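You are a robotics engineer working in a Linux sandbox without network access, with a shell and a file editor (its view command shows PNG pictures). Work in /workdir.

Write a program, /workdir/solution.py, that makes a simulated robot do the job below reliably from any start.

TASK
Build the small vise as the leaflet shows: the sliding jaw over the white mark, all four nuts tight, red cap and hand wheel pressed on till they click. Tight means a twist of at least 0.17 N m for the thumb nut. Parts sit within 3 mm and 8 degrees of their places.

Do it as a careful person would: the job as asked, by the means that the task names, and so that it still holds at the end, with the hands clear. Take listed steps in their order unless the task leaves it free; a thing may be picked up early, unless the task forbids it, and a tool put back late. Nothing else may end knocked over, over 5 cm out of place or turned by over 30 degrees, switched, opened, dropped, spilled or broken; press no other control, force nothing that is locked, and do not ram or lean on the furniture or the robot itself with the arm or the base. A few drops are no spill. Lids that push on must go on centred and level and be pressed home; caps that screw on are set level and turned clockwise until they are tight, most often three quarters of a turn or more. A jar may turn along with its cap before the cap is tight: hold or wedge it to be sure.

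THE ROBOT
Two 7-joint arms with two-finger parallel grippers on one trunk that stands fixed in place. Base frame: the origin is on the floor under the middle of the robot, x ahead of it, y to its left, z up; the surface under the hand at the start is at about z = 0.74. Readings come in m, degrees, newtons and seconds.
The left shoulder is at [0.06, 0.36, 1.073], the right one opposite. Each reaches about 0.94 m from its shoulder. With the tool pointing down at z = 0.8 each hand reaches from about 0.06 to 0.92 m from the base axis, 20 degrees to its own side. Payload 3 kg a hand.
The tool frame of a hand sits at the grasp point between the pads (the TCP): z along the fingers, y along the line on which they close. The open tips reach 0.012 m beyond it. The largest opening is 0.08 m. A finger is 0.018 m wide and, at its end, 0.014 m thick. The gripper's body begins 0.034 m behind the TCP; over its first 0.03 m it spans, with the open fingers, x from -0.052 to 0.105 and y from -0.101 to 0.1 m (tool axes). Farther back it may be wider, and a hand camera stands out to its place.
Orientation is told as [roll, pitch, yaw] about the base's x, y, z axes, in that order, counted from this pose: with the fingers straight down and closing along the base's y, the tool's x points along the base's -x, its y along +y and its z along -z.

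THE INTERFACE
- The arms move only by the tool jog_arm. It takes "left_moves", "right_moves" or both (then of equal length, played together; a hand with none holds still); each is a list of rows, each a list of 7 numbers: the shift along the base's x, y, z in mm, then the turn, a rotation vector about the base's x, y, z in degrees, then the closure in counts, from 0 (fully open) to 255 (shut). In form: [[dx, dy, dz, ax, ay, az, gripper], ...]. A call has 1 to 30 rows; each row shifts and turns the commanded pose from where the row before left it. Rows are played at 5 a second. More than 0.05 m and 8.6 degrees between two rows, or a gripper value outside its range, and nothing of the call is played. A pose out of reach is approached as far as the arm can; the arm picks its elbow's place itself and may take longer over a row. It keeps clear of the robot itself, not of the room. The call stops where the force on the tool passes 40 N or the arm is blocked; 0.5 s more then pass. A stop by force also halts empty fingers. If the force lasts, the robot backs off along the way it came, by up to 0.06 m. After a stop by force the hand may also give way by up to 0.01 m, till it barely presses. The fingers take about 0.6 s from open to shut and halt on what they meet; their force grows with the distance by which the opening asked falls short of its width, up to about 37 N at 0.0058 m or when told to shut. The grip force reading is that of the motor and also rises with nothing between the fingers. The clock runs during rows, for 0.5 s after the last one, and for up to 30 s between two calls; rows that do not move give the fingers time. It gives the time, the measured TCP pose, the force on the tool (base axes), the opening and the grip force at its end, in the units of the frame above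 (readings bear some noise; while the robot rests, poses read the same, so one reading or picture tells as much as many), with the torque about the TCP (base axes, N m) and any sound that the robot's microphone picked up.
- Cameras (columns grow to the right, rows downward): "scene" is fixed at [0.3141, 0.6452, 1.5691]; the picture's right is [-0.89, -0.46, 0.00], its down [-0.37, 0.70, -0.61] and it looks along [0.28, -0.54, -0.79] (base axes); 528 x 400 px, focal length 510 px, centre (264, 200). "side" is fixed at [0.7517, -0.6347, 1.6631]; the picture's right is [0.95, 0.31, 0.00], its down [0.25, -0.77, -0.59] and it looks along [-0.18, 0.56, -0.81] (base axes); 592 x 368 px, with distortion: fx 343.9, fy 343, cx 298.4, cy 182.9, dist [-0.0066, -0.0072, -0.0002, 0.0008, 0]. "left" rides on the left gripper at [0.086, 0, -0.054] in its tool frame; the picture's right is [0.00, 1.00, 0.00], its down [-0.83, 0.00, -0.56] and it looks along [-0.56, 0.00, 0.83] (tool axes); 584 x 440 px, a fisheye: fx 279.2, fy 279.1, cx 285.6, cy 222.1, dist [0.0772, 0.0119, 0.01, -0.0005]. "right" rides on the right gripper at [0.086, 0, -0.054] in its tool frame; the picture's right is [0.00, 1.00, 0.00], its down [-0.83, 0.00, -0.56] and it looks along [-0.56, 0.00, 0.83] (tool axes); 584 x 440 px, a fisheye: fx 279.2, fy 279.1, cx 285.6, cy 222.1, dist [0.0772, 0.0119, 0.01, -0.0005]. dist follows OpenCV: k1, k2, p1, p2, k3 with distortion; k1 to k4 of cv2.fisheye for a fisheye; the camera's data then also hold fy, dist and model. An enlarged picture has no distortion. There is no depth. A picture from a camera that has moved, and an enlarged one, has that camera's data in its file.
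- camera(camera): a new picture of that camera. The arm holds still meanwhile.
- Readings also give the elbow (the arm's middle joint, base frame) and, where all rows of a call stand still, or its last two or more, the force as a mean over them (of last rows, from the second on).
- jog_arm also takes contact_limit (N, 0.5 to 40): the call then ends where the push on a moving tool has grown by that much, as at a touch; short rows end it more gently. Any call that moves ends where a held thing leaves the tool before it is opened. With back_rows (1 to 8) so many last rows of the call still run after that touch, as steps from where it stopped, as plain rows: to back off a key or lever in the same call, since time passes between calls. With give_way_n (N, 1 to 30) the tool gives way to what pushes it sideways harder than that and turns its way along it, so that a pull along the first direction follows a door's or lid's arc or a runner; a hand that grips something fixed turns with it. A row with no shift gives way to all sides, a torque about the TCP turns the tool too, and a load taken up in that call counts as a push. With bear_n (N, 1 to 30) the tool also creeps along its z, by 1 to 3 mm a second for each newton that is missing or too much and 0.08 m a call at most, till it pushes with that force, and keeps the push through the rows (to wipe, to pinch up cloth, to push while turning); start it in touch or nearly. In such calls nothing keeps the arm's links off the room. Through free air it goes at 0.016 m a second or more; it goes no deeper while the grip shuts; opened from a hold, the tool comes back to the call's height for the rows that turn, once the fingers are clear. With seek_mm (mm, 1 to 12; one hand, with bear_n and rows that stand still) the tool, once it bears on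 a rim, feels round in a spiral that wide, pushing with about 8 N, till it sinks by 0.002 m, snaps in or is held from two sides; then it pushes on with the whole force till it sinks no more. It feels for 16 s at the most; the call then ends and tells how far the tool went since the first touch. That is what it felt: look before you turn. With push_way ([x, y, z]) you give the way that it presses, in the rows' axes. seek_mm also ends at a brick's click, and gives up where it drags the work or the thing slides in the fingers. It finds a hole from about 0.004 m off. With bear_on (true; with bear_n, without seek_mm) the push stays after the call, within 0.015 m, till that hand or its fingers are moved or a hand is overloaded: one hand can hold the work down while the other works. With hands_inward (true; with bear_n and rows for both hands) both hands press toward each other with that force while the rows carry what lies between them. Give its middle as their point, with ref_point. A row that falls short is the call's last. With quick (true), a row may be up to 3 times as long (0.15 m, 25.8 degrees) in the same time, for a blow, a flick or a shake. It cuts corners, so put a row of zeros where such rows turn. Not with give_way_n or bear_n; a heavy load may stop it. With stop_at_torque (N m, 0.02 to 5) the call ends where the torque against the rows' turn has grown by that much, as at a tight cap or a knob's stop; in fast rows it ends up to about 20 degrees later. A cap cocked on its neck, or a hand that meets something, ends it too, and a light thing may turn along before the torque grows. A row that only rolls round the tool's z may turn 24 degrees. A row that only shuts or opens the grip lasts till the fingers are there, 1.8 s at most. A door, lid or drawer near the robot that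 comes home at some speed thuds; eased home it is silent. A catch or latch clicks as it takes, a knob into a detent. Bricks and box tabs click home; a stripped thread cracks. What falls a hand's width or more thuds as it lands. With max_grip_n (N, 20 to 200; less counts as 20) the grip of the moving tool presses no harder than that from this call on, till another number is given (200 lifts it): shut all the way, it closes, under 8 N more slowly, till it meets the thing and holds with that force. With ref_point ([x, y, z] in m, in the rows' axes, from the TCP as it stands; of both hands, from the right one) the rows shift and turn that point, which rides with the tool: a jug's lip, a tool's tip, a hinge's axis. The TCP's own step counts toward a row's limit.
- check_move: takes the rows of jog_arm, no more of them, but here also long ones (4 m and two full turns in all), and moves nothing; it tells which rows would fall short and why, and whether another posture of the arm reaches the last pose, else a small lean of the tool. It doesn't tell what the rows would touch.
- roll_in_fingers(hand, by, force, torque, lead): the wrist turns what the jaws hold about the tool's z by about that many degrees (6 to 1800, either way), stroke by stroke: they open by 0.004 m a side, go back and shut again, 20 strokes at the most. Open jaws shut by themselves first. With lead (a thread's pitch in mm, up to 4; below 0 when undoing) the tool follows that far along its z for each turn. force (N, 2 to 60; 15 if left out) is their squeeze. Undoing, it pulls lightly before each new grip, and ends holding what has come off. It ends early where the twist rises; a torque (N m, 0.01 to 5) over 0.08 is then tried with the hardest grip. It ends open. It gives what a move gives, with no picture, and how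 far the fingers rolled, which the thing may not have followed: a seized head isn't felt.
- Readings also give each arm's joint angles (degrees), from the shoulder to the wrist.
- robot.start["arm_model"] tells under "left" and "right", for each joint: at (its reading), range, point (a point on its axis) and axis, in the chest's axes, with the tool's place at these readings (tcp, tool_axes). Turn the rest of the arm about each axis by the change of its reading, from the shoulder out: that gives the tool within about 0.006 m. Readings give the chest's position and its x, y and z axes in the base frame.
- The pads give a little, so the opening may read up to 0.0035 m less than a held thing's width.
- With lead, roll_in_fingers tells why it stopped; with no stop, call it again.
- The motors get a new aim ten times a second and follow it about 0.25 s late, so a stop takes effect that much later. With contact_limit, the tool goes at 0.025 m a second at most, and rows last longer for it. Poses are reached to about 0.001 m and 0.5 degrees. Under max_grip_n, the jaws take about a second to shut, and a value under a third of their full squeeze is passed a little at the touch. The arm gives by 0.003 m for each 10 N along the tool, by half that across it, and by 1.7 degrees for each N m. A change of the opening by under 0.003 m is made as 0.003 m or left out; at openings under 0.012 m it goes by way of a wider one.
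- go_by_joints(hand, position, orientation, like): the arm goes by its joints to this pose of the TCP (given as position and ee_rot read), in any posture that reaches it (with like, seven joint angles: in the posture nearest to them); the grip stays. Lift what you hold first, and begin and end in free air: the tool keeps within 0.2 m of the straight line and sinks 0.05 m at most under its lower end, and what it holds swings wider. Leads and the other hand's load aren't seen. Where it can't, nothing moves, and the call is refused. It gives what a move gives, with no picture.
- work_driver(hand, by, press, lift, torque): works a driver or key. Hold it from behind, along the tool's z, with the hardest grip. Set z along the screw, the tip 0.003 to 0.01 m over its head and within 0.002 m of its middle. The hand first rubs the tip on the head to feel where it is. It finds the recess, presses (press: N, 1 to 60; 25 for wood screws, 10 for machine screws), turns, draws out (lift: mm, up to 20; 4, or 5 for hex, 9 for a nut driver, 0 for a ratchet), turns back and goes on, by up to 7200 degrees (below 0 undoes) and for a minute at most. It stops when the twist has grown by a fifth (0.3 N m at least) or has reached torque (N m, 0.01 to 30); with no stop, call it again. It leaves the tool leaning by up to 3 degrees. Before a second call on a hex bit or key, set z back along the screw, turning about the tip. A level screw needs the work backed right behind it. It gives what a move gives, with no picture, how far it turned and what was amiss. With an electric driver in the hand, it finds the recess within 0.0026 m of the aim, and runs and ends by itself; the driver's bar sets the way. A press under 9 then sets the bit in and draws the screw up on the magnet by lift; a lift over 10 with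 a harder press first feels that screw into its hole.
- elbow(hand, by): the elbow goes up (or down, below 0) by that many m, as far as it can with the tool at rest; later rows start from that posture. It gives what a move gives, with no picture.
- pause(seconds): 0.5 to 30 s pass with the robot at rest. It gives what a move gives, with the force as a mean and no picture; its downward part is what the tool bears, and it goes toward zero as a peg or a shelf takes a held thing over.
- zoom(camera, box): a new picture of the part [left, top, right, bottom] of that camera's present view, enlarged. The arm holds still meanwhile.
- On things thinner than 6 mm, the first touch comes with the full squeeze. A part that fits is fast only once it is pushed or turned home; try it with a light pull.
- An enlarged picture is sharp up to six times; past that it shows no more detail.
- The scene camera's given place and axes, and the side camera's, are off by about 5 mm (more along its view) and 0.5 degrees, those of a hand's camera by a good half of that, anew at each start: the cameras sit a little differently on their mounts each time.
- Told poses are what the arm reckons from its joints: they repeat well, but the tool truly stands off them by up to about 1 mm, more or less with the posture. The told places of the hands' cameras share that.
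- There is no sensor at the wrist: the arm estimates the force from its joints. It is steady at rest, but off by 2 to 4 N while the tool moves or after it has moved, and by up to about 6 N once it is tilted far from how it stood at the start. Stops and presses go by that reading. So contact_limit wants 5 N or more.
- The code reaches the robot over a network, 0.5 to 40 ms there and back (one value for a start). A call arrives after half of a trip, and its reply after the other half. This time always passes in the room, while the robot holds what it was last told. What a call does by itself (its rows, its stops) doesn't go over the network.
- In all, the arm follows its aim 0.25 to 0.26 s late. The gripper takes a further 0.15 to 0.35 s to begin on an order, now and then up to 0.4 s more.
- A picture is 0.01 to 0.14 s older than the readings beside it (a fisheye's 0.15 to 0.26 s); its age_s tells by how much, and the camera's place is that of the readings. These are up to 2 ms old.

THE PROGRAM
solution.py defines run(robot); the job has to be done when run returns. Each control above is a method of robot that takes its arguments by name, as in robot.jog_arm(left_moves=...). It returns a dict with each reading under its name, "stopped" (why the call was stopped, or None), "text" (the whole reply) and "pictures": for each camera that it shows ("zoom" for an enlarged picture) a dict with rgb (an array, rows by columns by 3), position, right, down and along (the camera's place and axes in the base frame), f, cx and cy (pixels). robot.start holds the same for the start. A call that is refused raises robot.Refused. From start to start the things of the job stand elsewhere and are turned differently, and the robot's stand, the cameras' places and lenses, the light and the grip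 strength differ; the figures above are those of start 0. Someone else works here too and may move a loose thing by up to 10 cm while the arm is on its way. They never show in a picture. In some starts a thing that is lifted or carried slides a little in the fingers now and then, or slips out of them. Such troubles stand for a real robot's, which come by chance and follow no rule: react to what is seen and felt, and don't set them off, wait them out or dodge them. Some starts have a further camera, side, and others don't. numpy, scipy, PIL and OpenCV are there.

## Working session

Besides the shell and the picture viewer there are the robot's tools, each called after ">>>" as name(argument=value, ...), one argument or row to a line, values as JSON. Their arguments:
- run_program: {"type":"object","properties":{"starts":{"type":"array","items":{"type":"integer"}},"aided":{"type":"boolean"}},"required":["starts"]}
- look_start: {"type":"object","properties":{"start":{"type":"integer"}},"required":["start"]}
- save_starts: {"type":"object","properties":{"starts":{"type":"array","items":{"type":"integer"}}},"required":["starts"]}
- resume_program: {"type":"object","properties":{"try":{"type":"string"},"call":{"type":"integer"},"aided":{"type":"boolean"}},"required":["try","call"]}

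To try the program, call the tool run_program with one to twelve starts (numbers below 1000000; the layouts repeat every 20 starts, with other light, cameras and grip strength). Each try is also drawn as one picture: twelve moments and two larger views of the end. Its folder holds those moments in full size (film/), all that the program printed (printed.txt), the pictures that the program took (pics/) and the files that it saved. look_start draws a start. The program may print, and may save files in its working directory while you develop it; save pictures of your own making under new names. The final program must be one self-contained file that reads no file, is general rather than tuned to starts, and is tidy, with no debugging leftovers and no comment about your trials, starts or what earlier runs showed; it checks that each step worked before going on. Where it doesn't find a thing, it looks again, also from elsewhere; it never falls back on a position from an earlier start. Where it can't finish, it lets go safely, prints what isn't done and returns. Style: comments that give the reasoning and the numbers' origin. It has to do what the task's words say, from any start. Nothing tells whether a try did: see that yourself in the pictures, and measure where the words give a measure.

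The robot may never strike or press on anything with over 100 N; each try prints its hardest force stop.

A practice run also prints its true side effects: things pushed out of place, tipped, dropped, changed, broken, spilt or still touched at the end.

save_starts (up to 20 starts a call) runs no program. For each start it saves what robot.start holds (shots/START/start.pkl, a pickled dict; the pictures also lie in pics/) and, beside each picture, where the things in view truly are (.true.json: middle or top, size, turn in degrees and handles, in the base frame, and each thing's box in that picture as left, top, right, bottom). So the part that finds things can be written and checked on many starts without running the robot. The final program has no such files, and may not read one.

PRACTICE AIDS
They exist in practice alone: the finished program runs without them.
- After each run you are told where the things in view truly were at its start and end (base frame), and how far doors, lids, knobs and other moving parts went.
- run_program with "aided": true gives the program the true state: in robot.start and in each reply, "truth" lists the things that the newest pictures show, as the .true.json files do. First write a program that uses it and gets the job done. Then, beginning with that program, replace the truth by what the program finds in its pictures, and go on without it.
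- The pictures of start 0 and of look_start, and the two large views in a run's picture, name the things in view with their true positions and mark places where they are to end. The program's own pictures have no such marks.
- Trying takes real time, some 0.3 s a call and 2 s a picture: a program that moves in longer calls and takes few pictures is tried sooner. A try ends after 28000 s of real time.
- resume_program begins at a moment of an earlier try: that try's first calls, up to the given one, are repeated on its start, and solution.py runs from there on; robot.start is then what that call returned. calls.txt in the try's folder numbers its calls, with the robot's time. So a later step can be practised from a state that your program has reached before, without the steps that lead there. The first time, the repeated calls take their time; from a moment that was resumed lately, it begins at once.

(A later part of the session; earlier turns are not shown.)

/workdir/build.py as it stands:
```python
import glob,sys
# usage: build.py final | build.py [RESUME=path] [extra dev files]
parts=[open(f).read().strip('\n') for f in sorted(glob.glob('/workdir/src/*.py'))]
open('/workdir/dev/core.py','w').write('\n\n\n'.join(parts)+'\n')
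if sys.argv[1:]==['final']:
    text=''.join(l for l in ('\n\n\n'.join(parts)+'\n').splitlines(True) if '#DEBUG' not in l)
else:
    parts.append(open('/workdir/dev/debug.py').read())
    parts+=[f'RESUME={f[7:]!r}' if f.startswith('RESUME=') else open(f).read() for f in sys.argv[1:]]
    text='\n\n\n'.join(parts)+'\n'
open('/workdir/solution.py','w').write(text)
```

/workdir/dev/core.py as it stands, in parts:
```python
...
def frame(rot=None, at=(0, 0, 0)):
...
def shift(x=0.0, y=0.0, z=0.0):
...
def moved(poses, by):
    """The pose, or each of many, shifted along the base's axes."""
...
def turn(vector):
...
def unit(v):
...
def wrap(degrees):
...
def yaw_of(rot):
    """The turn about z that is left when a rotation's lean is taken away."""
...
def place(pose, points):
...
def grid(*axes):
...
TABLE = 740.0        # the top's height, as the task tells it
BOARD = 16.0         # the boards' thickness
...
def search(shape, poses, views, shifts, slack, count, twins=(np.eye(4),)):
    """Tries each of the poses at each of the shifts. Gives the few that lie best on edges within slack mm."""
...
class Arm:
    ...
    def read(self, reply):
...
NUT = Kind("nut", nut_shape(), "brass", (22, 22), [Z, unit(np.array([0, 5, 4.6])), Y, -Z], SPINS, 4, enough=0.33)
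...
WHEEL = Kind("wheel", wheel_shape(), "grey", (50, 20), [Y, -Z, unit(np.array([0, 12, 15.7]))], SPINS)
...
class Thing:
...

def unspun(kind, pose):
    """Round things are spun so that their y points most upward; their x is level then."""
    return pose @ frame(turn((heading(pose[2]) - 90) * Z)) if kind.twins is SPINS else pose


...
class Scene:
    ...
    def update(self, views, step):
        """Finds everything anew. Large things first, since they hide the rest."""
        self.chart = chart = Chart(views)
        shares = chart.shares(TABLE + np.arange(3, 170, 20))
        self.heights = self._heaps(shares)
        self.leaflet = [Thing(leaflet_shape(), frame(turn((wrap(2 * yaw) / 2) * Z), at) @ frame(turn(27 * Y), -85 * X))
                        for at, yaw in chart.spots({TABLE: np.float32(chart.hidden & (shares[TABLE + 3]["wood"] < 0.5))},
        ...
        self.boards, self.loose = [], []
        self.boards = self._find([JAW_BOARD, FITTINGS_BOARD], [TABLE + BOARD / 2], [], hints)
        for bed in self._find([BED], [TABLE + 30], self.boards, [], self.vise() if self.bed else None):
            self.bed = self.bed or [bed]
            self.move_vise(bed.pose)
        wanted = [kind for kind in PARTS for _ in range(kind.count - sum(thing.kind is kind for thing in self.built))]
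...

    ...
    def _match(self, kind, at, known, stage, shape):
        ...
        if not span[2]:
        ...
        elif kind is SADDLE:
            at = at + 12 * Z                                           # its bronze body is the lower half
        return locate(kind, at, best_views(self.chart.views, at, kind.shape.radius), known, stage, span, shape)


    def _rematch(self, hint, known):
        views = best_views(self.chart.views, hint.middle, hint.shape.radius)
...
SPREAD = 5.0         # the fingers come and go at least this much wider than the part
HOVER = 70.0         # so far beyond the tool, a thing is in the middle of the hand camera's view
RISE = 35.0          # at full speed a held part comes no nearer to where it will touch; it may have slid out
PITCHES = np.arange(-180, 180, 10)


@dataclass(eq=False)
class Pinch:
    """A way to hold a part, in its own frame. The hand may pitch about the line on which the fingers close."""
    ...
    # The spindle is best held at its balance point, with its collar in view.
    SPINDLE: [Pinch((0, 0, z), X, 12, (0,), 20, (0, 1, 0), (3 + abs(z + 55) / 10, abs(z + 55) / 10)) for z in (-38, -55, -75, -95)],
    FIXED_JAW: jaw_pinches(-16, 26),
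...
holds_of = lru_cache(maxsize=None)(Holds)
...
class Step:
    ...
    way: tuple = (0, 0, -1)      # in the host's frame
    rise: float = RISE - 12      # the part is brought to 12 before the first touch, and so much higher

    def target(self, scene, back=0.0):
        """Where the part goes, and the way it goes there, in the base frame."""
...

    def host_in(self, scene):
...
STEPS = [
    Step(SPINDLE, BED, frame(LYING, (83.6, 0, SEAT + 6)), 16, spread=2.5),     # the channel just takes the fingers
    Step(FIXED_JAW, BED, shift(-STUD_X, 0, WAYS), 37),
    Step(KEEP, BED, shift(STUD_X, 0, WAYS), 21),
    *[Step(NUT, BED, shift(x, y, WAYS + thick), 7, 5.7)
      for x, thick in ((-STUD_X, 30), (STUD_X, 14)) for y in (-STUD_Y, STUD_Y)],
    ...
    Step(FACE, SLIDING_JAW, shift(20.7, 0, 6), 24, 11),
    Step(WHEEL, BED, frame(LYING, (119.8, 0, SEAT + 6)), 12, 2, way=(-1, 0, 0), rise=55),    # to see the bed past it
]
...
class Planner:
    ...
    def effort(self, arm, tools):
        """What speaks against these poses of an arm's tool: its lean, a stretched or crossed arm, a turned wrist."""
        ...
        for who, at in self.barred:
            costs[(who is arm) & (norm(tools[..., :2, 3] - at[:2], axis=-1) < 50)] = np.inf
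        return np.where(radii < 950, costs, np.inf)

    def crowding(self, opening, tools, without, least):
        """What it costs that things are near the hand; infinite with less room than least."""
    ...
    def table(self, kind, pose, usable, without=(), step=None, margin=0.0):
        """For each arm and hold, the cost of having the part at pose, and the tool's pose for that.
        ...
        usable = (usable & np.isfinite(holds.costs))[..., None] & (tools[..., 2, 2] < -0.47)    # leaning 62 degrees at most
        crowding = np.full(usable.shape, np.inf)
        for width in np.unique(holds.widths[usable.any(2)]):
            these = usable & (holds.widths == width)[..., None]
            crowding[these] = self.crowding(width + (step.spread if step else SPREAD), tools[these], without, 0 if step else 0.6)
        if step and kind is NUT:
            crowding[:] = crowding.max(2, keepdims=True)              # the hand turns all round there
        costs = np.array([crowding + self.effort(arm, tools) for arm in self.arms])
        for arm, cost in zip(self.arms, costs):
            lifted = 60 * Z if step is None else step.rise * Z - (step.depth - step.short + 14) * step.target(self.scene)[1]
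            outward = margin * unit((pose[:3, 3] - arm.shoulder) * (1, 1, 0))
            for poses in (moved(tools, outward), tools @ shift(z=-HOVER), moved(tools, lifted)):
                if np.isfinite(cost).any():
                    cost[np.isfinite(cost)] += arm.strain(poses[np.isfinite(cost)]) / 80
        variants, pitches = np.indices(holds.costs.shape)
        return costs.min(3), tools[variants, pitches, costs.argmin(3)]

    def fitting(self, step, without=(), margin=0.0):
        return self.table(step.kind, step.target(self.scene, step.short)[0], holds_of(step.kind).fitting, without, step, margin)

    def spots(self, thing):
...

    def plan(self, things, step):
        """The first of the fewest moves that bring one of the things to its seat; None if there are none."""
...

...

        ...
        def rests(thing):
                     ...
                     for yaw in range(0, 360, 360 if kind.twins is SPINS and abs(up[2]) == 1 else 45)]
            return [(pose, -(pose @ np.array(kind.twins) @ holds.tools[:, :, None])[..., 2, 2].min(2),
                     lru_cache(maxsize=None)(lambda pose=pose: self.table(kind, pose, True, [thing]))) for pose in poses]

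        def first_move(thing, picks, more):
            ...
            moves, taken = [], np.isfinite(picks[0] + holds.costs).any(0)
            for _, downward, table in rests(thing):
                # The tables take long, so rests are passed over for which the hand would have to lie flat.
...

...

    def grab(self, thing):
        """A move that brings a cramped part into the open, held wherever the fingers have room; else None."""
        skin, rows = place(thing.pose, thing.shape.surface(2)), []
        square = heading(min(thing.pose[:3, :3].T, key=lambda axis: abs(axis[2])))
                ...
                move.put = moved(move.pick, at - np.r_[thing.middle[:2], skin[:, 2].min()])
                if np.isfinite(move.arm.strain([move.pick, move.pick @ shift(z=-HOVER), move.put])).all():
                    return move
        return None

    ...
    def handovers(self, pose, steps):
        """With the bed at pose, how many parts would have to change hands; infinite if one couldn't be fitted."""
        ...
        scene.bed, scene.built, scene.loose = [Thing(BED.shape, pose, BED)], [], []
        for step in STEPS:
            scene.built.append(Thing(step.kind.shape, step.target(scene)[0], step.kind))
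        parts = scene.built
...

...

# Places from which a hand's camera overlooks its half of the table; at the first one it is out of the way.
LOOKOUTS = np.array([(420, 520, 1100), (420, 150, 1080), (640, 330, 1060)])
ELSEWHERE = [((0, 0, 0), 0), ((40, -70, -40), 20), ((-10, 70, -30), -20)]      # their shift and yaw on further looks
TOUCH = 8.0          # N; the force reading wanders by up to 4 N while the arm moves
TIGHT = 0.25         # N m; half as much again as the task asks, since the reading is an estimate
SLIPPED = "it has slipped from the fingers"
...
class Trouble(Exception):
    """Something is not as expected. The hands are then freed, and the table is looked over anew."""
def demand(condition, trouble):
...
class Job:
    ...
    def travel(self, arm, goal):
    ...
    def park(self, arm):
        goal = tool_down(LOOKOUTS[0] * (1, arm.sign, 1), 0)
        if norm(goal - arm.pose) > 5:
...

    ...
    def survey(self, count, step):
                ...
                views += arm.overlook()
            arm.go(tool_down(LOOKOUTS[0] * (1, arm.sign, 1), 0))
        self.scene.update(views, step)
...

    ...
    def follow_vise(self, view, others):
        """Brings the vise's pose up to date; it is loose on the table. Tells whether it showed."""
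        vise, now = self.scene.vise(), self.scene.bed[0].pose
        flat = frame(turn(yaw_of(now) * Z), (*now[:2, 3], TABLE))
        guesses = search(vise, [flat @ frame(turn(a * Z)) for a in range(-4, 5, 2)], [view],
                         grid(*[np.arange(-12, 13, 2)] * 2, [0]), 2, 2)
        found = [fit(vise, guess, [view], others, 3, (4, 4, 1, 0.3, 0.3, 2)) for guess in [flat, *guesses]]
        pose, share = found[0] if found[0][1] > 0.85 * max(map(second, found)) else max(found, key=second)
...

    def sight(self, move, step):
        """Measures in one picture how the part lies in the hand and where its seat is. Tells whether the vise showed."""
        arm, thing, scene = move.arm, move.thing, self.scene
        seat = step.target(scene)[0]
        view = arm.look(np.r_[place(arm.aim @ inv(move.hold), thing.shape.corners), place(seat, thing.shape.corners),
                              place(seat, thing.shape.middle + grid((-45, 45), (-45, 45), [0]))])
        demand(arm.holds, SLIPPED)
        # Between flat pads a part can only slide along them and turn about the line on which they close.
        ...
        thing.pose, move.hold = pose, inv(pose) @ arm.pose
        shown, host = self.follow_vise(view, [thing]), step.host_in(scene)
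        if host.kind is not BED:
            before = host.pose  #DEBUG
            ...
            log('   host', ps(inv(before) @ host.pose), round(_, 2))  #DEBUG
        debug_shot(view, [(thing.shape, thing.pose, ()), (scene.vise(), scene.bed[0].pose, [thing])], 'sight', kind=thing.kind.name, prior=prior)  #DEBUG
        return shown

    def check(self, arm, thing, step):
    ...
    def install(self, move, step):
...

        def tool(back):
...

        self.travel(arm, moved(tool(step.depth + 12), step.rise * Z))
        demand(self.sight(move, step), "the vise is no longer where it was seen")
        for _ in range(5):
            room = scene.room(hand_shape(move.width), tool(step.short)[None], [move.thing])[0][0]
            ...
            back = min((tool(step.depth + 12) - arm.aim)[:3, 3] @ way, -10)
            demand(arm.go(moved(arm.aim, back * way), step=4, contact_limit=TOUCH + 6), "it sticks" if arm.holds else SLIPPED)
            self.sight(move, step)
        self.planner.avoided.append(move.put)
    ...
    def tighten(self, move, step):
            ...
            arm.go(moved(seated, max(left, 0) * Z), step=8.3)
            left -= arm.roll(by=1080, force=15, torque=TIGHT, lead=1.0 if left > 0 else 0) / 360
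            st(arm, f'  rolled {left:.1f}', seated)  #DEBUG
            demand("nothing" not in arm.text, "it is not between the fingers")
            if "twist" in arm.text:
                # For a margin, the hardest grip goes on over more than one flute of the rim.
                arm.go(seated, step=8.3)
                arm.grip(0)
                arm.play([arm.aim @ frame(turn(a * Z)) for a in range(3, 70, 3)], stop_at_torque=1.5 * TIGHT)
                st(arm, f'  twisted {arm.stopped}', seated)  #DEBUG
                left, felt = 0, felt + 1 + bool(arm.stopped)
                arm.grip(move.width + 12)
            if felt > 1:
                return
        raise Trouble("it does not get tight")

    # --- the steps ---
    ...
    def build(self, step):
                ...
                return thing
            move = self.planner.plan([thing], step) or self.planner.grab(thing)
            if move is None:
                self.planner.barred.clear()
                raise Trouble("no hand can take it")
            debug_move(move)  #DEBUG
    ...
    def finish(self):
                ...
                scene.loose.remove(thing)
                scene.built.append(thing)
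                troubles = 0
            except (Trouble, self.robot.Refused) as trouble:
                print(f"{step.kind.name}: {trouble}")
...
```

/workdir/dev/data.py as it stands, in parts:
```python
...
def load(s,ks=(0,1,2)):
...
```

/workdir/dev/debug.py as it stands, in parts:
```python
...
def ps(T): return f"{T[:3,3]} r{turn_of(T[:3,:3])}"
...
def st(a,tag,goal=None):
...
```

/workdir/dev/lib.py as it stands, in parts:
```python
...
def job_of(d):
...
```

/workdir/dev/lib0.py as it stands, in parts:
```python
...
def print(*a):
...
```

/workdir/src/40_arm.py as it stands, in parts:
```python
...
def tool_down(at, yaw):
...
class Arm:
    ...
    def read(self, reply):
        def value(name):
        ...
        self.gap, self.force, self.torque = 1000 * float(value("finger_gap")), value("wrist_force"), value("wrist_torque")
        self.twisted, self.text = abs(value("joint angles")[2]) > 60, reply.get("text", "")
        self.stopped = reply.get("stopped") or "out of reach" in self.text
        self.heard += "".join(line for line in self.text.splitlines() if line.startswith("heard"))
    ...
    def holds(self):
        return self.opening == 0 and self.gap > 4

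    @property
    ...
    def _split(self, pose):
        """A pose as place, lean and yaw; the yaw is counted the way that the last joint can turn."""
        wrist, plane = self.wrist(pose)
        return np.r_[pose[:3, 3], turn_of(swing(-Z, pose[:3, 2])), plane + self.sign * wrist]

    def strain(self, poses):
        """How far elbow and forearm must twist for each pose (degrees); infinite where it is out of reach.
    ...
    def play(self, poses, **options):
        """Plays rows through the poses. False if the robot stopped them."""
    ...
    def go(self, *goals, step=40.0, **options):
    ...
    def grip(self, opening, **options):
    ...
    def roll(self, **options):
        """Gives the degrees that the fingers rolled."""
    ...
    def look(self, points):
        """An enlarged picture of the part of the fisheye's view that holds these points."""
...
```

```bash
cd /workdir && python build.py >/dev/null && cat > /tmp/a.py <<'E'
exec(open('/workdir/dev/lib.py').read())
import time
for f,k in (('024_start14/state190',0),('024_start10/state657',12),('024_start10/state784',12),('024_start7/state630',12),('024_start2/state495',12)):
    d=pickle.load(open(f'/workdir/runs/{f}.pkl','rb')); job=job_of(d); sc=job.scene; pl=job.planner; st=STEPS[k]
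    th=[x for x in sc.loose if x.kind is st.kind][0]
    print(f,'bed',ps(sc.bed[0].pose),'thing',ps(th.pose))
    fit_=pl.fitting(st,[th])[0]
    print(' fitting',np.isfinite(fit_).sum((1,2)),'margin',np.isfinite(pl.fitting(st,[th],20)[0]).sum((1,2)))
    pk=pl.table(st.kind,th.pose,True,[th])[0]
    print(' picks',np.isfinite(pk).sum((1,2)), 'both',np.isfinite(pk+fit_+holds_of(st.kind).costs).sum((1,2)))
    t=time.time(); m=pl.plan([th],st); print(' plan',m and (m.final,m.cost),time.time()-t)
    print(' handovers',pl.handovers(sc.bed[0].pose,STEPS[k:]),[ (b.kind.name,ps(b.pose)) for b in sc.boards],[ps(x.pose) for x in sc.leaflet])
E
OMP_NUM_THREADS=1 python /tmp/a.py; grep -n "dragged\|move.*bed" runs/024_start10/log.txt runs/024_start2/log.txt| cut -c1-220
```

```text
024_start14/state190 bed [673.29 -41.5  741.36] r[-0.    0.04  5.42] thing [769.69 201.5  766.04] r[89.96 -1.83 -1.83]
 fitting [22 24] margin [20 24]
 picks [0 0] both [0 0]
 plan None 0.2566235065460205
 handovers 0.0 [('fittings board', '[ 667.26 -295.9   740.89] r[ -0.06  -0.17 -76.33]'), ('jaw board', '[669.34 264.67 740.95] r[-0.09  0.   87.75]')] ['[910.83  76.47 740.  ] r[-2.8  26.9  11.68]']
024_start10/state657 bed [520.14  29.16 740.26] r[ -0.02  -0.3  -11.75] thing [ 568.53 -307.62  775.  ] r[90.35 -4.62 -4.59]
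 fitting [0 0] margin [0 0]
 picks [ 12 162] both [0 0]
 plan None 0.3329658508300781
 handovers inf [('jaw board', '[479.79 314.82 740.48] r[ -0.08  -0.17 -90.07]'), ('fittings board', '[ 491.89 -272.06  740.96] r[-0.06 -0.04 84.06]')] ['[681.5  127.17 740.  ] r[ 1.46 26.97 -6.08]']
024_start10/state784 bed [520.14  29.16 740.26] r[ -0.02  -0.3  -11.75] thing [491.65 -87.13 766.7 ] r[89.92 -4.4  -4.4 ]
 fitting [0 0] margin [0 0]
 picks [48 54] both [0 0]
 plan None 0.6433684825897217
 handovers inf [('jaw board', '[479.79 314.82 740.48] r[ -0.08  -0.17 -90.07]'), ('fittings board', '[ 491.89 -272.06  740.96] r[-0.06 -0.04 84.06]')] ['[681.5  127.17 740.  ] r[ 1.46 26.97 -6.08]']
024_start7/state630 bed [ 621.69 -135.02  739.61] r[ 0.64 -0.94 73.87] thing [ 659.01 -457.02  775.35] r[90.47  0.03  0.03]
 fitting [14  6] margin [14  6]
 picks [  0 160] both [0 6]
 plan (True, np.float64(2.247679240663124)) 0.19158506393432617
 handovers 0.0 [('fittings board', '[ 579.74 -429.77  739.89] r[ -0.05  -0.22 -90.08]'), ('jaw board', '[580.24 114.95 740.09] r[-0.23  0.09 93.5 ]')] ['[ 761.29 -201.06  740.  ] r[-1.12 26.98  4.67]']
024_start2/state495 bed [646.42 -28.6  740.28] r[ -0.03  -0.14 -10.04] thing [ 665.47 -301.2   775.64] r[90.57  3.24  3.21]
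 fitting [ 0 10] margin [ 0 10]
 picks [  0 160] both [ 0 10]
 plan (True, np.float64(3.2758978841310182)) 0.22502517700195312
 handovers 0.0 [('fittings board', '[ 584.55 -279.38  740.36] r[-0.12  0.12 94.04]'), ('jaw board', '[607.55 244.11 740.49] r[-0.03  0.07 80.47]')] ['[ 881.5  -112.83  740.  ] r[ 1.46 26.97 -6.08]']
runs/024_start10/log.txt:3: move left bed REGRASP cost 1.2 w 20 hold [ 0. 32. 32.] pick [541.38  60.12 772.06] 0 put [516.38  60.12 772.06] 0
runs/024_start10/log.txt:5:  dragged n 65 pos [522.9  62.4 772. ] off [ 6.73  2.23 -0.6 ] [-0.07 -0.55  1.62] F [15.9  3.2 -1.1] T [ 0.44 -0.04  0.57] gap 20.1
```

```bash
cd /workdir && cat > /tmp/b.py <<'E'
import glob,pickle,re
fs=[]
for r in sorted(glob.glob('/workdir/runs/024_*')):
    L=[f for f in sorted(glob.glob(r+'/d*_sight.pkl')) if pickle.load(open(f,'rb'))['kind']=='wheel']
    fs+= [f[:-3]+'jpg' for f in L[-2:]] if len(L) and 'start8' not in r and 'start7' not in r else []
print(' '.join(fs))
E
python mont.py /tmp/m.png 6 300 $(python /tmp/b.py); for s in 1 2 3 4 6 9 10 14; do echo s$s; awk '/STEP 12/{f=1} f' runs/024_start$s/log.txt | grep -A7 "wheel final" | grep "final\|vise" | tail -3| cut -c1-150; done
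```

```text
s1
 move right wheel final cost 0.9 w 53 hold [ 0.  0. 19.] pick [ 616.56 -278.76  774.52] 1 put [455.14 -76.58 774.96] 0
   vise [ 0.78 -1.03 -0.72] r[-0.13 -0.17  0.43] [0.52, 0.48, 0.5] z 739.8
   vise [-0.61  0.41  0.35] r[ 0.   -0.15 -0.03] [0.46, 0.34, 0.36] z 740.1
s2
 move right wheel final cost 4.1 w 53 hold [ 0.  0. 19.] pick [ 668.52 -320.78  774.65] 0 put [785.93 -53.1  775.73] 15
   vise [ 0.13  0.14 -0.44] r[ 0.04  0.02 -0.21] [0.47, 0.15, 0.39] z 740.0
   vise [-1.12  0.19  0.27] r[0.   0.   0.28] [0.47, 0.27, 0.03] z 740.2
s3
 move right wheel final cost 0.8 w 53 hold [ 0.  0. 19.] pick [ 719.18 -395.54  775.22] 0 put [ 590.88 -194.11  774.82] 0
   vise [0.82 0.26 0.94] r[-0.04 -0.45 -0.37] [0.35, 0.29, 0.35] z 741.3
   vise [-0.84 -0.24 -1.17] r[0.05 0.13 1.01] [0.5, 0.0, 0.0] z 740.1
s4
 move right wheel final cost 1.2 w 53 hold [ 0.  0. 19.] pick [ 554.47 -336.67  774.9 ] 0 put [ 491.73 -168.91  775.05] 0
   vise [ 0.64 -0.41  0.41] r[-0.09 -0.12  0.59] [0.53, 0.29, 0.15] z 740.5
   vise [ 0.41  0.89 -0.66] r[0.03 0.02 0.46] [0.4, 0.27, 0.3] z 739.9
s6
 move right wheel final cost 1.1 w 53 hold [ 0.  0. 19.] pick [ 567.67 -477.73  774.86] 0 put [ 409.73 -237.26  774.73] 0
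   vise [0.18 1.01 0.16] r[ 0.14 -0.36 -0.33] [0.34, 0.35, 0.35] z 740.6
   vise [-1.97 -0.17 -0.22] r[ 0.03 -0.03  0.36] [0.35, 0.0, 0.02] z 740.3
s9
 move right wheel final cost 0.9 w 53 hold [ 0.  0. 19.] pick [ 610.55 -435.03  775.21] 0 put [ 472.44 -238.94  775.21] 0
   vise [ 0.79  0.81 -0.44] r[ 0.28 -0.46 -0.25] [0.45, 0.45, 0.45] z 740.6
   vise [-2.98 -0.17 -0.06] r[ 0.01 -0.02  0.94] [0.52, 0.16, 0.0] z 740.5
s10
 move left wheel final cost 5.4 w 53 hold [ 0.  6. 19.] pick [ 491.76 -103.38  772.85] 0 put [657.46  -1.   782.01] 15
   vise [-1.38 -0.45 -0.43] r[-0.01  0.35  0.25] [0.35, 0.08, 0.07] z 739.8
   vise [0.13 0.21 1.1 ] r[ 0.09  0.12 -0.13] [0.48, 0.48, 0.47] z 740.9
s14
 move right wheel final cost 8.7 w 53 hold [ 0.    5.91 17.96] pick [ 756.74 -321.39  781.69] 10 put [810.79 -29.44 782.11] 18
   vise [ 0.49 -0.7   0.39] r[0.02 0.12 0.29] [0.57, 0.57, 0.57] z 741.3
   vise [-1.07  1.07 -0.97] r[-0.07 -0.02 -0.42] [0.29, 0.18, 0.19] z 740.3
```

View /tmp/m.png

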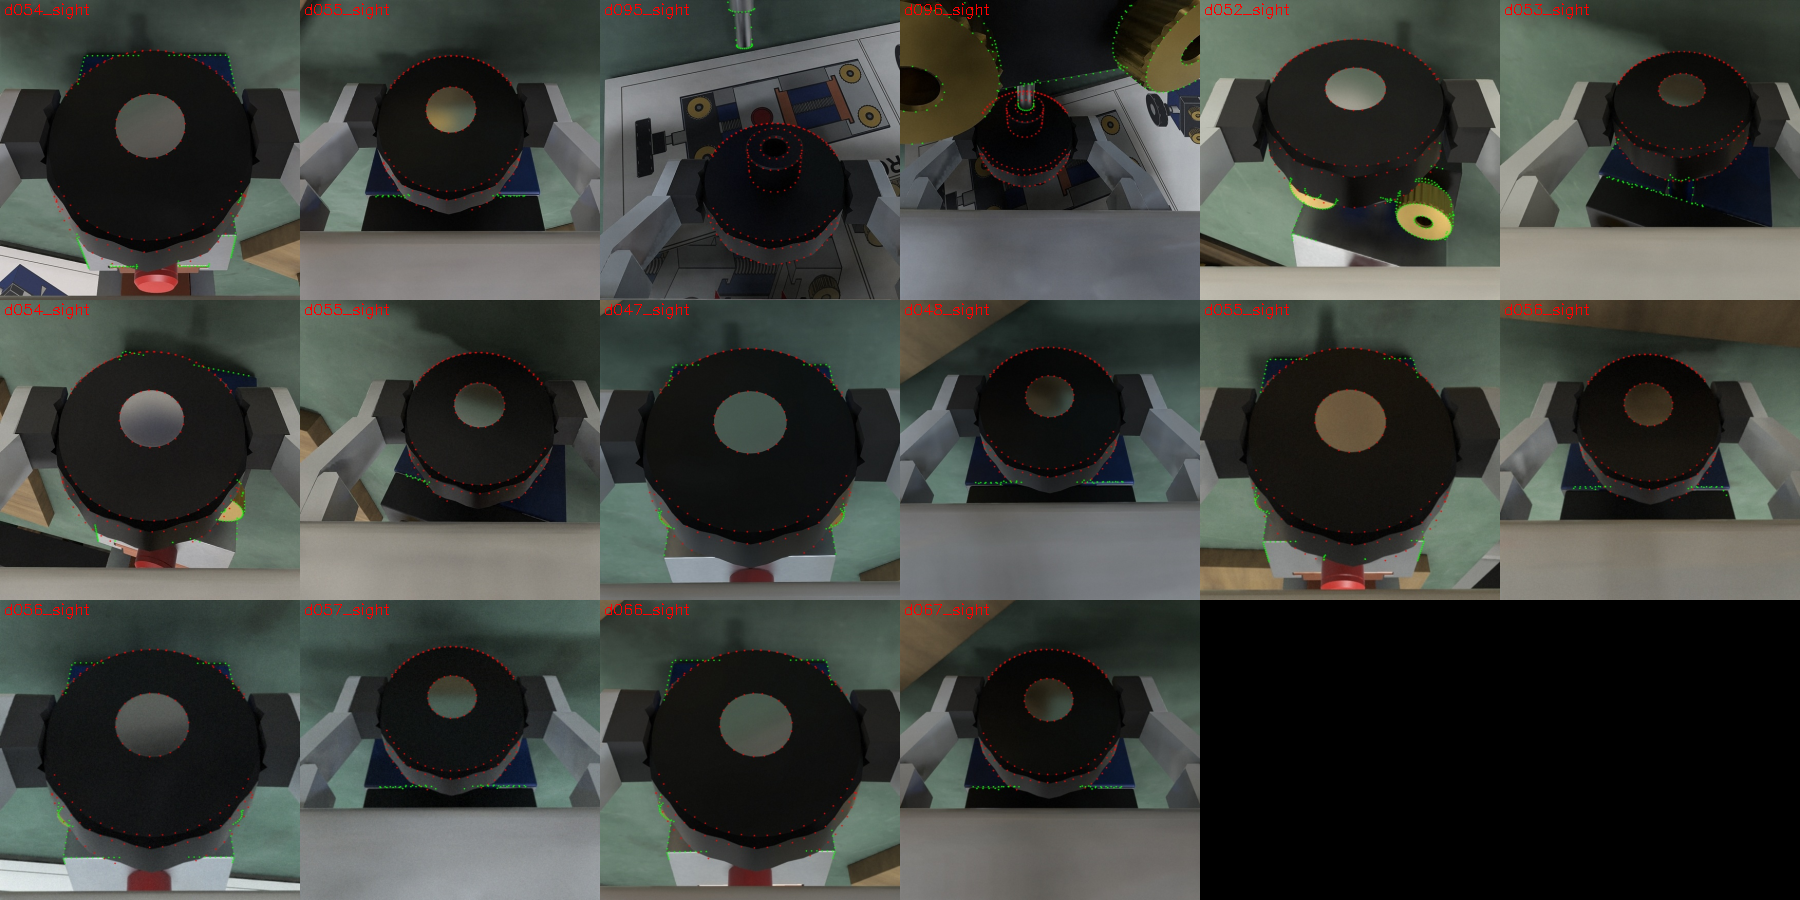

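```bash
cd /workdir && for s in 1 2 3 4 6 9 10 14; do echo s$s; tac runs/024_start$s/log.txt | awk '{print} /wheel final/{exit}' | tac | grep "advanced\|since the first\|heard\|lined" | cut -c1-130; done
```

```text
s1
  lined up n 607 pos [446.8 -83.9 775.5] off [ 0.18  0.66 -0.1 ] [ 0.   -0.33  0.01] F [1.1 0.  0.4] T [-0.23 -0.11 -0.13] gap 52.
  advanced n 609 pos [448.6 -82.9 775.8] off [-6.68 -5.9   0.21] [ 0.   -0.33  0.01] F [-0.2  0.7  0.4] T [-0.23 -0.25 -0.25] gap 
   # 610 jog_arm the right tool went since the first touch: [0.0066, 0.0057, 0.0003] | stopped in row 5 (right hand): it sank and 
  advanced n 612 pos [455.  -77.  776.1] off [-0.28  0.    0.51] [-0.16  0.32  0.01] F [-1.7  0.6  1.3] T [-0.25 -0.25 -0.14] gap 
   # 619 jog_arm heard: snap  
s2
  lined up n 604 pos [795.3 -54.6 775.8] off [-0.19 -0.32  0.49] [0.22 0.18 0.21] F [ 0.8  1.3 -1. ] T [ 0.19  0.1  -0.1 ] gap 52.
  advanced n 606 pos [784.5 -52.8 775.9] off [ 0.34 -0.51  0.59] [-0.22 -0.05 -0.09] F [ 7.7 -1.6 -0.7] T [ 0.3  -0.03  0.19] gap 
   # 609 jog_arm heard: snap  
s3
  lined up n 507 pos [ 583.7 -202.3  776.3] off [-0.73  0.18  0.36] [ 0.02  0.06 -0.04] F [-0.3 -1.7  1. ] T [0.2  0.03 0.02] gap 
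  advanced n 509 pos [ 587.2 -199.4  776.4] off [-5.5  -4.9   0.47] [ 0.02  0.06 -0.04] F [-1.5 -0.2 -0.5] T [ 0.03 -0.08  0.04] g
   # 510 jog_arm the right tool went since the first touch: [0.0064, 0.007, 0.0007] | stopped in row 5 (right hand): it sank and b
  advanced n 512 pos [ 593.7 -192.3  777.2] off [1.   2.2  1.27] [-0.04  0.27 -0.14] F [-6.2 -1.4  4.8] T [ 0.08 -0.1   0.01] gap 
   # 519 jog_arm heard: snap  
s4
  lined up n 604 pos [ 496.6 -179.8  775.2] off [-0.04  0.2  -0.23] [-0.09 -0.11  0.15] F [-0.2 -0.4  1.6] T [-0.06  0.05  0.05] g
  advanced n 606 pos [ 496.7 -177.8  775.1] off [ 1.93 -9.15 -0.33] [-0.09 -0.11  0.15] F [-0.3 -1.5  0.9] T [-0.03  0.01  0.02] g
   # 607 jog_arm the right tool went since the first touch: [-0.0048, 0.0102, 0.0018] | stopped in row 5 (right hand): it sank and
  advanced n 609 pos [ 492.9 -167.3  776.7] off [-1.87  1.35  1.27] [-0.28 -0.14 -0.45] F [ 1.2 -4.6  1.6] T [0.   0.04 0.02] gap 
   # 618 jog_arm heard: snap  
s6
  lined up n 620 pos [ 402.  -240.2  776.5] off [ 0.05 -0.07 -0.18] [-0.02 -0.23 -0.26] F [ 0.1 -0.3 -0.3] T [-0.08 -0.12  0.1 ] g
  advanced n 622 pos [ 413.6 -236.6  776.9] off [0.55 0.53 0.23] [-0.13  0.16  0.14] F [0.3 0.5 0.3] T [-0.12  0.06  0.15] gap 52.
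   # 629 jog_arm heard: snap  
s9
  lined up n 933 pos [ 467.2 -246.1  775.9] off [-0.3   0.1  -0.22] [-0.3   0.12 -0.14] F [ 0.2 -1.3  0.3] T [0.   0.16 0.05] gap 
  advanced n 935 pos [ 467.7 -246.   775.4] off [-8.41 -7.43 -0.71] [-0.3   0.12 -0.14] F [ 0.3 -1.1 -0.1] T [-0.1   0.2   0.02] g
   # 936 jog_arm the right tool went since the first touch: [0.0068, 0.0085, 0.0013] | stopped in row 5 (right hand): it sank and 
  advanced n 938 pos [ 474.6 -237.5  776.8] off [-1.51  1.07  0.69] [-0.02  0.1  -0.14] F [-0.6 -2.1  0.1] T [ 0.01  0.33 -0.04] g
   # 945 jog_arm heard: snap  
s10
  lined up n 1420 pos [668.3  -2.8 781.3] off [-0.46  0.52 -0.07] [ 0.14 -0.39 -0.19] F [ 0.8 -1.5 -0.7] T [ 0.06  0.26 -0.17] gap
  advanced n 1422 pos [655.5  -0.5 781.5] off [-2.    0.5   0.09] [0.14 0.12 0.2 ] F [ 5.1 -1.8 -1.8] T [ 0.02  0.1  -0.04] gap 52
   # 1427 jog_arm heard: snap  
s14
  lined up n 837 pos [822.4 -28.2 783.2] off [-0.41  0.32  0.11] [-0.28  0.09 -0.18] F [ 0.5  1.3 -2.3] T [-0.07  0.15  0.07] gap 
  advanced n 839 pos [811.1 -29.9 784.1] off [-0.27 -0.26  1.01] [ 0.14 -0.39 -0.01] F [ 2.2  1.1 -0.6] T [0.11 0.   0.12] gap 52.
   # 844 jog_arm heard: snap  
```

```bash
cd /workdir && cp -r src src_024 && cat > /tmp/ed.py <<'E'
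def sub(f,a,b):
    p='/workdir/src/'+f+'.py'; s=open(p).read(); assert s.count(a)==1,(f,a,s.count(a)); open(p,'w').write(s.replace(a,b))
E
cat > /tmp/e1.py <<'E'
exec(open('/tmp/ed.py').read())
# --- arm
sub('40_arm','''        self.twisted, self.text = abs(value("joint angles")[2]) > 60, reply.get("text", "")
''','''        self.joints, self.text = value("joint angles"), reply.get("text", "")
''')
sub('40_arm','''        return self.opening == 0 and self.gap > 4
''','''        return self.opening == 0 and self.gap > 4 and "left the tool" not in self.text

    @property
    def twisted(self):
        return abs(self.joints[2]) > 60
''')
sub('40_arm','''        wrist, plane = self.wrist(pose)
        return np.r_[pose''','''        wrist, plane = self.wrist(pose)
        if pose is self.aim:                   # by a twist of the elbow the hand can get round past that joint's end
            wrist = self.joints[6] + wrap(wrist - self.joints[6])
        return np.r_[pose''')
# --- scene
sub('50_scene','''[TABLE + BOARD / 2], [], hints)
''','''[TABLE + BOARD / 2], [], hints)
        for board in self.boards:
            board.pose = flat(board.pose)
''')
sub('50_scene','''def unspun(kind, pose):''','''def flat(pose):
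    return frame(turn(yaw_of(pose) * Z), (*pose[:2, 3], TABLE))


def unspun(kind, pose):''')
sub('50_scene','''stage, span, shape)


    def _rematch''','''stage, span, shape)

    def _rematch''')
sub('70_job','''        flat = frame(turn(yaw_of(now) * Z), (*now[:2, 3], TABLE))
        guesses = search(vise, [flat @ frame(turn(a * Z)) for a in range(-4, 5, 2)], [view],''','''        guesses = search(vise, [flat(now) @ frame(turn(a * Z)) for a in range(-4, 5, 2)], [view],''')
sub('70_job','for guess in [flat, *guesses]]','for guess in [flat(now), *guesses]]')
# --- plan
sub('60_plan','''PITCHES = np.arange(-180, 180, 10)
''','''PITCHES = np.arange(-180, 180, 10)
PARKED = np.array([420, 520, 1100])        # where the left hand is out of the way; the right one opposite
''')
sub('60_plan','Pinch((0, 0, z), X, 12, (0,), 20, (0, 1, 0)','Pinch((0, 0, z), X, 12, (0, 2), 20, (0, 1, 0)')
sub('60_plan','''    rise: float = RISE - 12      # the part is brought to 12 before the first touch, and so much higher
''','')
sub('60_plan','''way=(-1, 0, 0), rise=55),    # to see the bed past it''','''way=(-1, 0, 0)),''')
sub('60_plan','''axis=-1) < 50)] = np.inf
        return np.where(radii < 950, costs, np.inf)''','''axis=-1) < 100)] = np.inf
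        apart = norm(((tools @ shift(z=-150))[..., :3, 3] - PARKED * (1, -arm.sign, 1))[..., :2], axis=-1)
        return np.where((radii < 950) & (apart > 260), costs, np.inf)  # clear of the other hand, each being 200 wide''')
sub('60_plan','''        crowding = np.full(usable.shape, np.inf)
        for width in np.unique(holds.widths[usable.any(2)]):
            these = usable & (holds.widths == width)[..., None]
            crowding[these] = self.crowding(width + (step.spread if step else SPREAD), tools[these], without, 0 if step else 0.6)
        if step and kind is NUT:
            crowding[:] = crowding.max(2, keepdims=True)              # the hand turns all round there
        costs = np.array([crowding + self.effort(arm, tools) for arm in self.arms])
        for arm, cost in zip(self.arms, costs):
            lifted = 60 * Z if step is None else step.rise * Z - (step.depth - step.short + 14) * step.target(self.scene)[1]
            outward = margin * unit((pose[:3, 3] - arm.shoulder) * (1, 1, 0))
            for poses in (moved(tools, outward), tools @ shift(z=-HOVER), moved(tools, lifted)):
                if np.isfinite(cost).any():
                    cost[np.isfinite(cost)] += arm.strain(poses[np.isfinite(cost)]) / 80
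''','''        crowding = np.full(usable.shape, np.inf)
        before = moved(tools, (step.short - step.depth - 14) * step.target(self.scene)[1] if step else 25 * Z)
        for width in np.unique(holds.widths[usable.any(2)]):
            these = usable & (holds.widths == width)[..., None]
            crowding[these] = self.crowding(width + (step.spread if step else SPREAD), tools[these], without, 0 if step else 0.6)
            if step and kind is WHEEL:                                 # it alone comes from the side
                crowding[these] += self.crowding(width, before[these], without, 0)
        if step and kind is NUT:
            crowding[:] = crowding.max(2, keepdims=True)               # the hand turns all round there
        costs = np.array([crowding + self.effort(arm, tools) for arm in self.arms])
        for arm, cost in zip(self.arms, costs):
            outward = margin * unit((pose[:3, 3] - arm.shoulder) * (1, 1, 0))
            for poses in (tools, before, tools @ shift(z=-HOVER), moved(before, RISE * Z)):
                if np.isfinite(cost).any():
                    cost[np.isfinite(cost)] += arm.strain(moved(poses[np.isfinite(cost)], outward * (poses is tools or poses is before))) / 80
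''')
sub('60_plan','''        return self.table(step.kind, step.target(self.scene, step.short)[0], holds_of(step.kind).fitting, without, step, margin)
''','''        """The table for a step's seat. The part's own way in must be free too: the wheel passes lower than a board."""
        scene = self.scene
        way = np.array([step.target(scene, back)[0] for back in (0, step.depth + 12)])
        room, cloth = scene.room(step.kind.shape, way, scene.bed + scene.built + scene.loose, 8)
        usable = holds_of(step.kind).fitting & (room.min() > margin / 3) & (cloth.min() > -margin - 20 * (margin == 0))
        return self.table(step.kind, step.target(scene, step.short)[0], usable, without, step, margin)
''')
sub('60_plan','''            return [(pose, -(pose @ np.array(kind.twins) @ holds.tools[:, :, None])[..., 2, 2].min(2),
                     lru_cache(maxsize=None)(lambda pose=pose: self.table(kind, pose, True, [thing]))) for pose in poses]
''','''            return [(-(pose @ np.array(kind.twins) @ holds.tools[:, :, None])[..., 2, 2].min(2),
                     lru_cache(maxsize=None)(lambda pose=pose: self.table(kind, pose, True, [thing])))
                    for pose in poses if self.has_place(thing, pose)]
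''')
sub('60_plan','for _, downward, table in rests(thing):','for downward, table in rests(thing):')
sub('60_plan','''    def plan(self, things, step):''','''    def has_place(self, thing, pose):
        """Whether nothing but the ground would be near the part at that pose."""
        return self.scene.room(thing.shape, moved(pose, 8 * Z)[None], [thing], 8)[0][0] > 6

    def plan(self, things, step):''')
sub('60_plan','''    def grab(self, thing):
        """A move that brings a cramped part into the open, held wherever the fingers have room; else None."""
''','''    def grab(self, thing, step):
        """A move that brings a cramped part into the open, held wherever the fingers have room; else None."""
        if np.isinf(self.fitting(step, [thing])[0]).all():
            return None
''')
sub('60_plan','''                if np.isfinite(move.arm.strain([move.pick, move.pick @ shift(z=-HOVER), move.put])).all():
''','''                if (np.isfinite(move.arm.strain([move.pick, move.pick @ shift(z=-HOVER), move.put])).all()
                        and self.has_place(thing, move.put @ inv(move.hold))):
''')
sub('60_plan','''        for step in STEPS:
            scene.built.append''','''        # The leaflet's place is known only to some 15 mm.
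        scene.leaflet = [Thing(card.shape, card.pose @ shift(x=-15)) for card in scene.leaflet]
        for step in STEPS:
            scene.built.append''')
# --- job
sub('70_job','''# Places from which a hand's camera overlooks its half of the table; at the first one it is out of the way.
LOOKOUTS = np.array([(420, 520, 1100), (420, 150, 1080), (640, 330, 1060)])''','''LOOKOUTS = np.array([PARKED, (420, 150, 1080), (640, 330, 1060)])      # from here a camera overlooks half the table''')
sub('70_job','goal = tool_down(LOOKOUTS[0] * (1, arm.sign, 1), 0)','goal = tool_down(PARKED * (1, arm.sign, 1), 0)')
sub('70_job','arm.go(tool_down(LOOKOUTS[0] * (1, arm.sign, 1), 0))','arm.go(tool_down(PARKED * (1, arm.sign, 1), 0))')
sub('70_job','''    def sight(self, move, step):
        """Measures in one picture how the part lies in the hand and where its seat is. Tells whether the vise showed."""
        arm, thing, scene = move.arm, move.thing, self.scene
        seat = step.target(scene)[0]
        view = arm.look(np.r_[place(arm.aim @ inv(move.hold), thing.shape.corners), place(seat, thing.shape.corners),
                              place(seat, thing.shape.middle + grid((-45, 45), (-45, 45), [0]))])
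''','''    def sight(self, move, step, first=False):
        """Measures in one picture how the part lies in the hand and where its seat is."""
        arm, thing, scene = move.arm, move.thing, self.scene
        seat, way = step.target(scene)
        around = place(seat, thing.shape.middle) + 30 * way * (1, 1, 0) + grid((-45, 45), (-45, 45), [0]) @ scene.bed[0].pose[:3, :3].T
        view = arm.look(np.r_[place(arm.aim @ inv(move.hold), thing.shape.corners), place(seat, thing.shape.corners), around])
''')
sub('70_job','''        shown, host = self.follow_vise(view, [thing]), step.host_in(scene)
''','''        shown = (first or step.kind is not WHEEL) and self.follow_vise(view, [thing])
        host = step.host_in(scene)
''')
sub('70_job','''prior=prior)  #DEBUG
        return shown
''','''prior=prior)  #DEBUG
        demand(shown or not first, "the vise is no longer where it was seen")
''')
sub('70_job','''        self.travel(arm, moved(tool(step.depth + 12), step.rise * Z))
        demand(self.sight(move, step), "the vise is no longer where it was seen")
''','''        if step.kind is WHEEL:
            # On its way in it hides the vise, so that is seen from where the keep lies between wheel and camera.
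            self.travel(arm, tool(40 * tool(0)[:3, 0] @ step.target(scene)[1] - 45) @ shift(z=-115))
            self.sight(move, step, first=True)
        self.travel(arm, moved(tool(step.depth + 12), (RISE - 12) * Z))
        self.sight(move, step, first=step.kind is not WHEEL)
''')
sub('70_job','''            demand(arm.go(moved(arm.aim, back * way), step=4, contact_limit=TOUCH + 6), "it sticks" if arm.holds else SLIPPED)
''','''            free = arm.go(moved(arm.aim, back * way), step=4, contact_limit=TOUCH + 6) or "out of reach" in arm.text
            demand(free, "it sticks" if arm.holds else SLIPPED)
''')
sub('70_job','''            left -= arm.roll(by=1080, force=15, torque=TIGHT, lead=1.0 if left > 0 else 0) / 360
''','''            left -= arm.roll(by=min(360 * max(left, 0) + 180, 1080), force=15, torque=TIGHT, lead=float(left > 0)) / 360
''')
sub('70_job','''            if "twist" in arm.text:
                # For a margin, the hardest grip goes on over more than one flute of the rim.
                arm.go(seated, step=8.3)
                arm.grip(0)
                arm.play([arm.aim @ frame(turn(a * Z)) for a in range(3, 70, 3)], stop_at_torque=1.5 * TIGHT)
                st(arm, f'  twisted {arm.stopped}', seated)  #DEBUG
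                left, felt = 0, felt + 1 + bool(arm.stopped)
                arm.grip(move.width + 12)
            if felt > 1:
                return
        raise Trouble("it does not get tight")
''','''            if "twist" in arm.text or left < 0:
                # The light grip may slip over a tight nut unfelt, so the hardest one goes on over a flute or two.
                left, felt = 0, felt + ("twist" in arm.text)
                arm.go(seated, step=8.3)
                arm.grip(0)
                arm.play([arm.aim @ frame(turn(a * Z)) for a in range(3, 70, 3)], stop_at_torque=1.3 * TIGHT)
                st(arm, f'  twisted {bool(arm.stopped)}', seated)  #DEBUG
                felt += "torque" in (arm.stopped or "")
                arm.grip(move.width + 12)
            if felt > 1:
                break
        demand(felt, "it does not get tight")
''')
sub('70_job','''self.planner.grab(thing)
            if move is None:
                self.planner.barred.clear()
                raise Trouble("no hand can take it")''','''self.planner.grab(thing, step)
            if move is None:
                self.planner.barred.clear()
                raise Trouble("no hand can bring it to its seat")''')
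sub('70_job','''                scene.built.append(thing)
                troubles = 0''','''                scene.built.append(thing)
                self.planner.barred.clear()
                troubles = 0''')
E
python /tmp/e1.py && grep -n "self.stopped = " src/40_arm.py && grep -h "twisted" runs/024*/log.txt | cut -c1-75 | sed 's/row [0-9]*//' | cut -c1-60 | sort | uniq -c
```

```text
35:        self.stopped = reply.get("stopped") or "out of reach" in self.text
      1   twisted False n 183 pos [ 621.1 -153.9  829.9] off [-0.   
      1   twisted False n 234 pos [ 634.6 -204.7  829.6] off [ 0.26 
      1   twisted False n 253 pos [ 623.3 -221.6  828.2] off [-0.18 
      1   twisted False n 259 pos [ 623.3 -222.4  828.3] off [-0.18 
      1   twisted False n 264 pos [ 615.7 -135.3  813.6] off [0.27 0
      1   twisted False n 292 pos [558.2 -20.2 813.8] off [-0.08  0.
      1   twisted False n 300 pos [ 459.8 -197.6  813.8] off [0.31 0
      1   twisted False n 336 pos [734.2 -18.3 813.3] off [ 0.22 -0.
      2   twisted stopped in  (left hand): the torque grew by the am
     41   twisted stopped in  (right hand): the torque grew by the a
```

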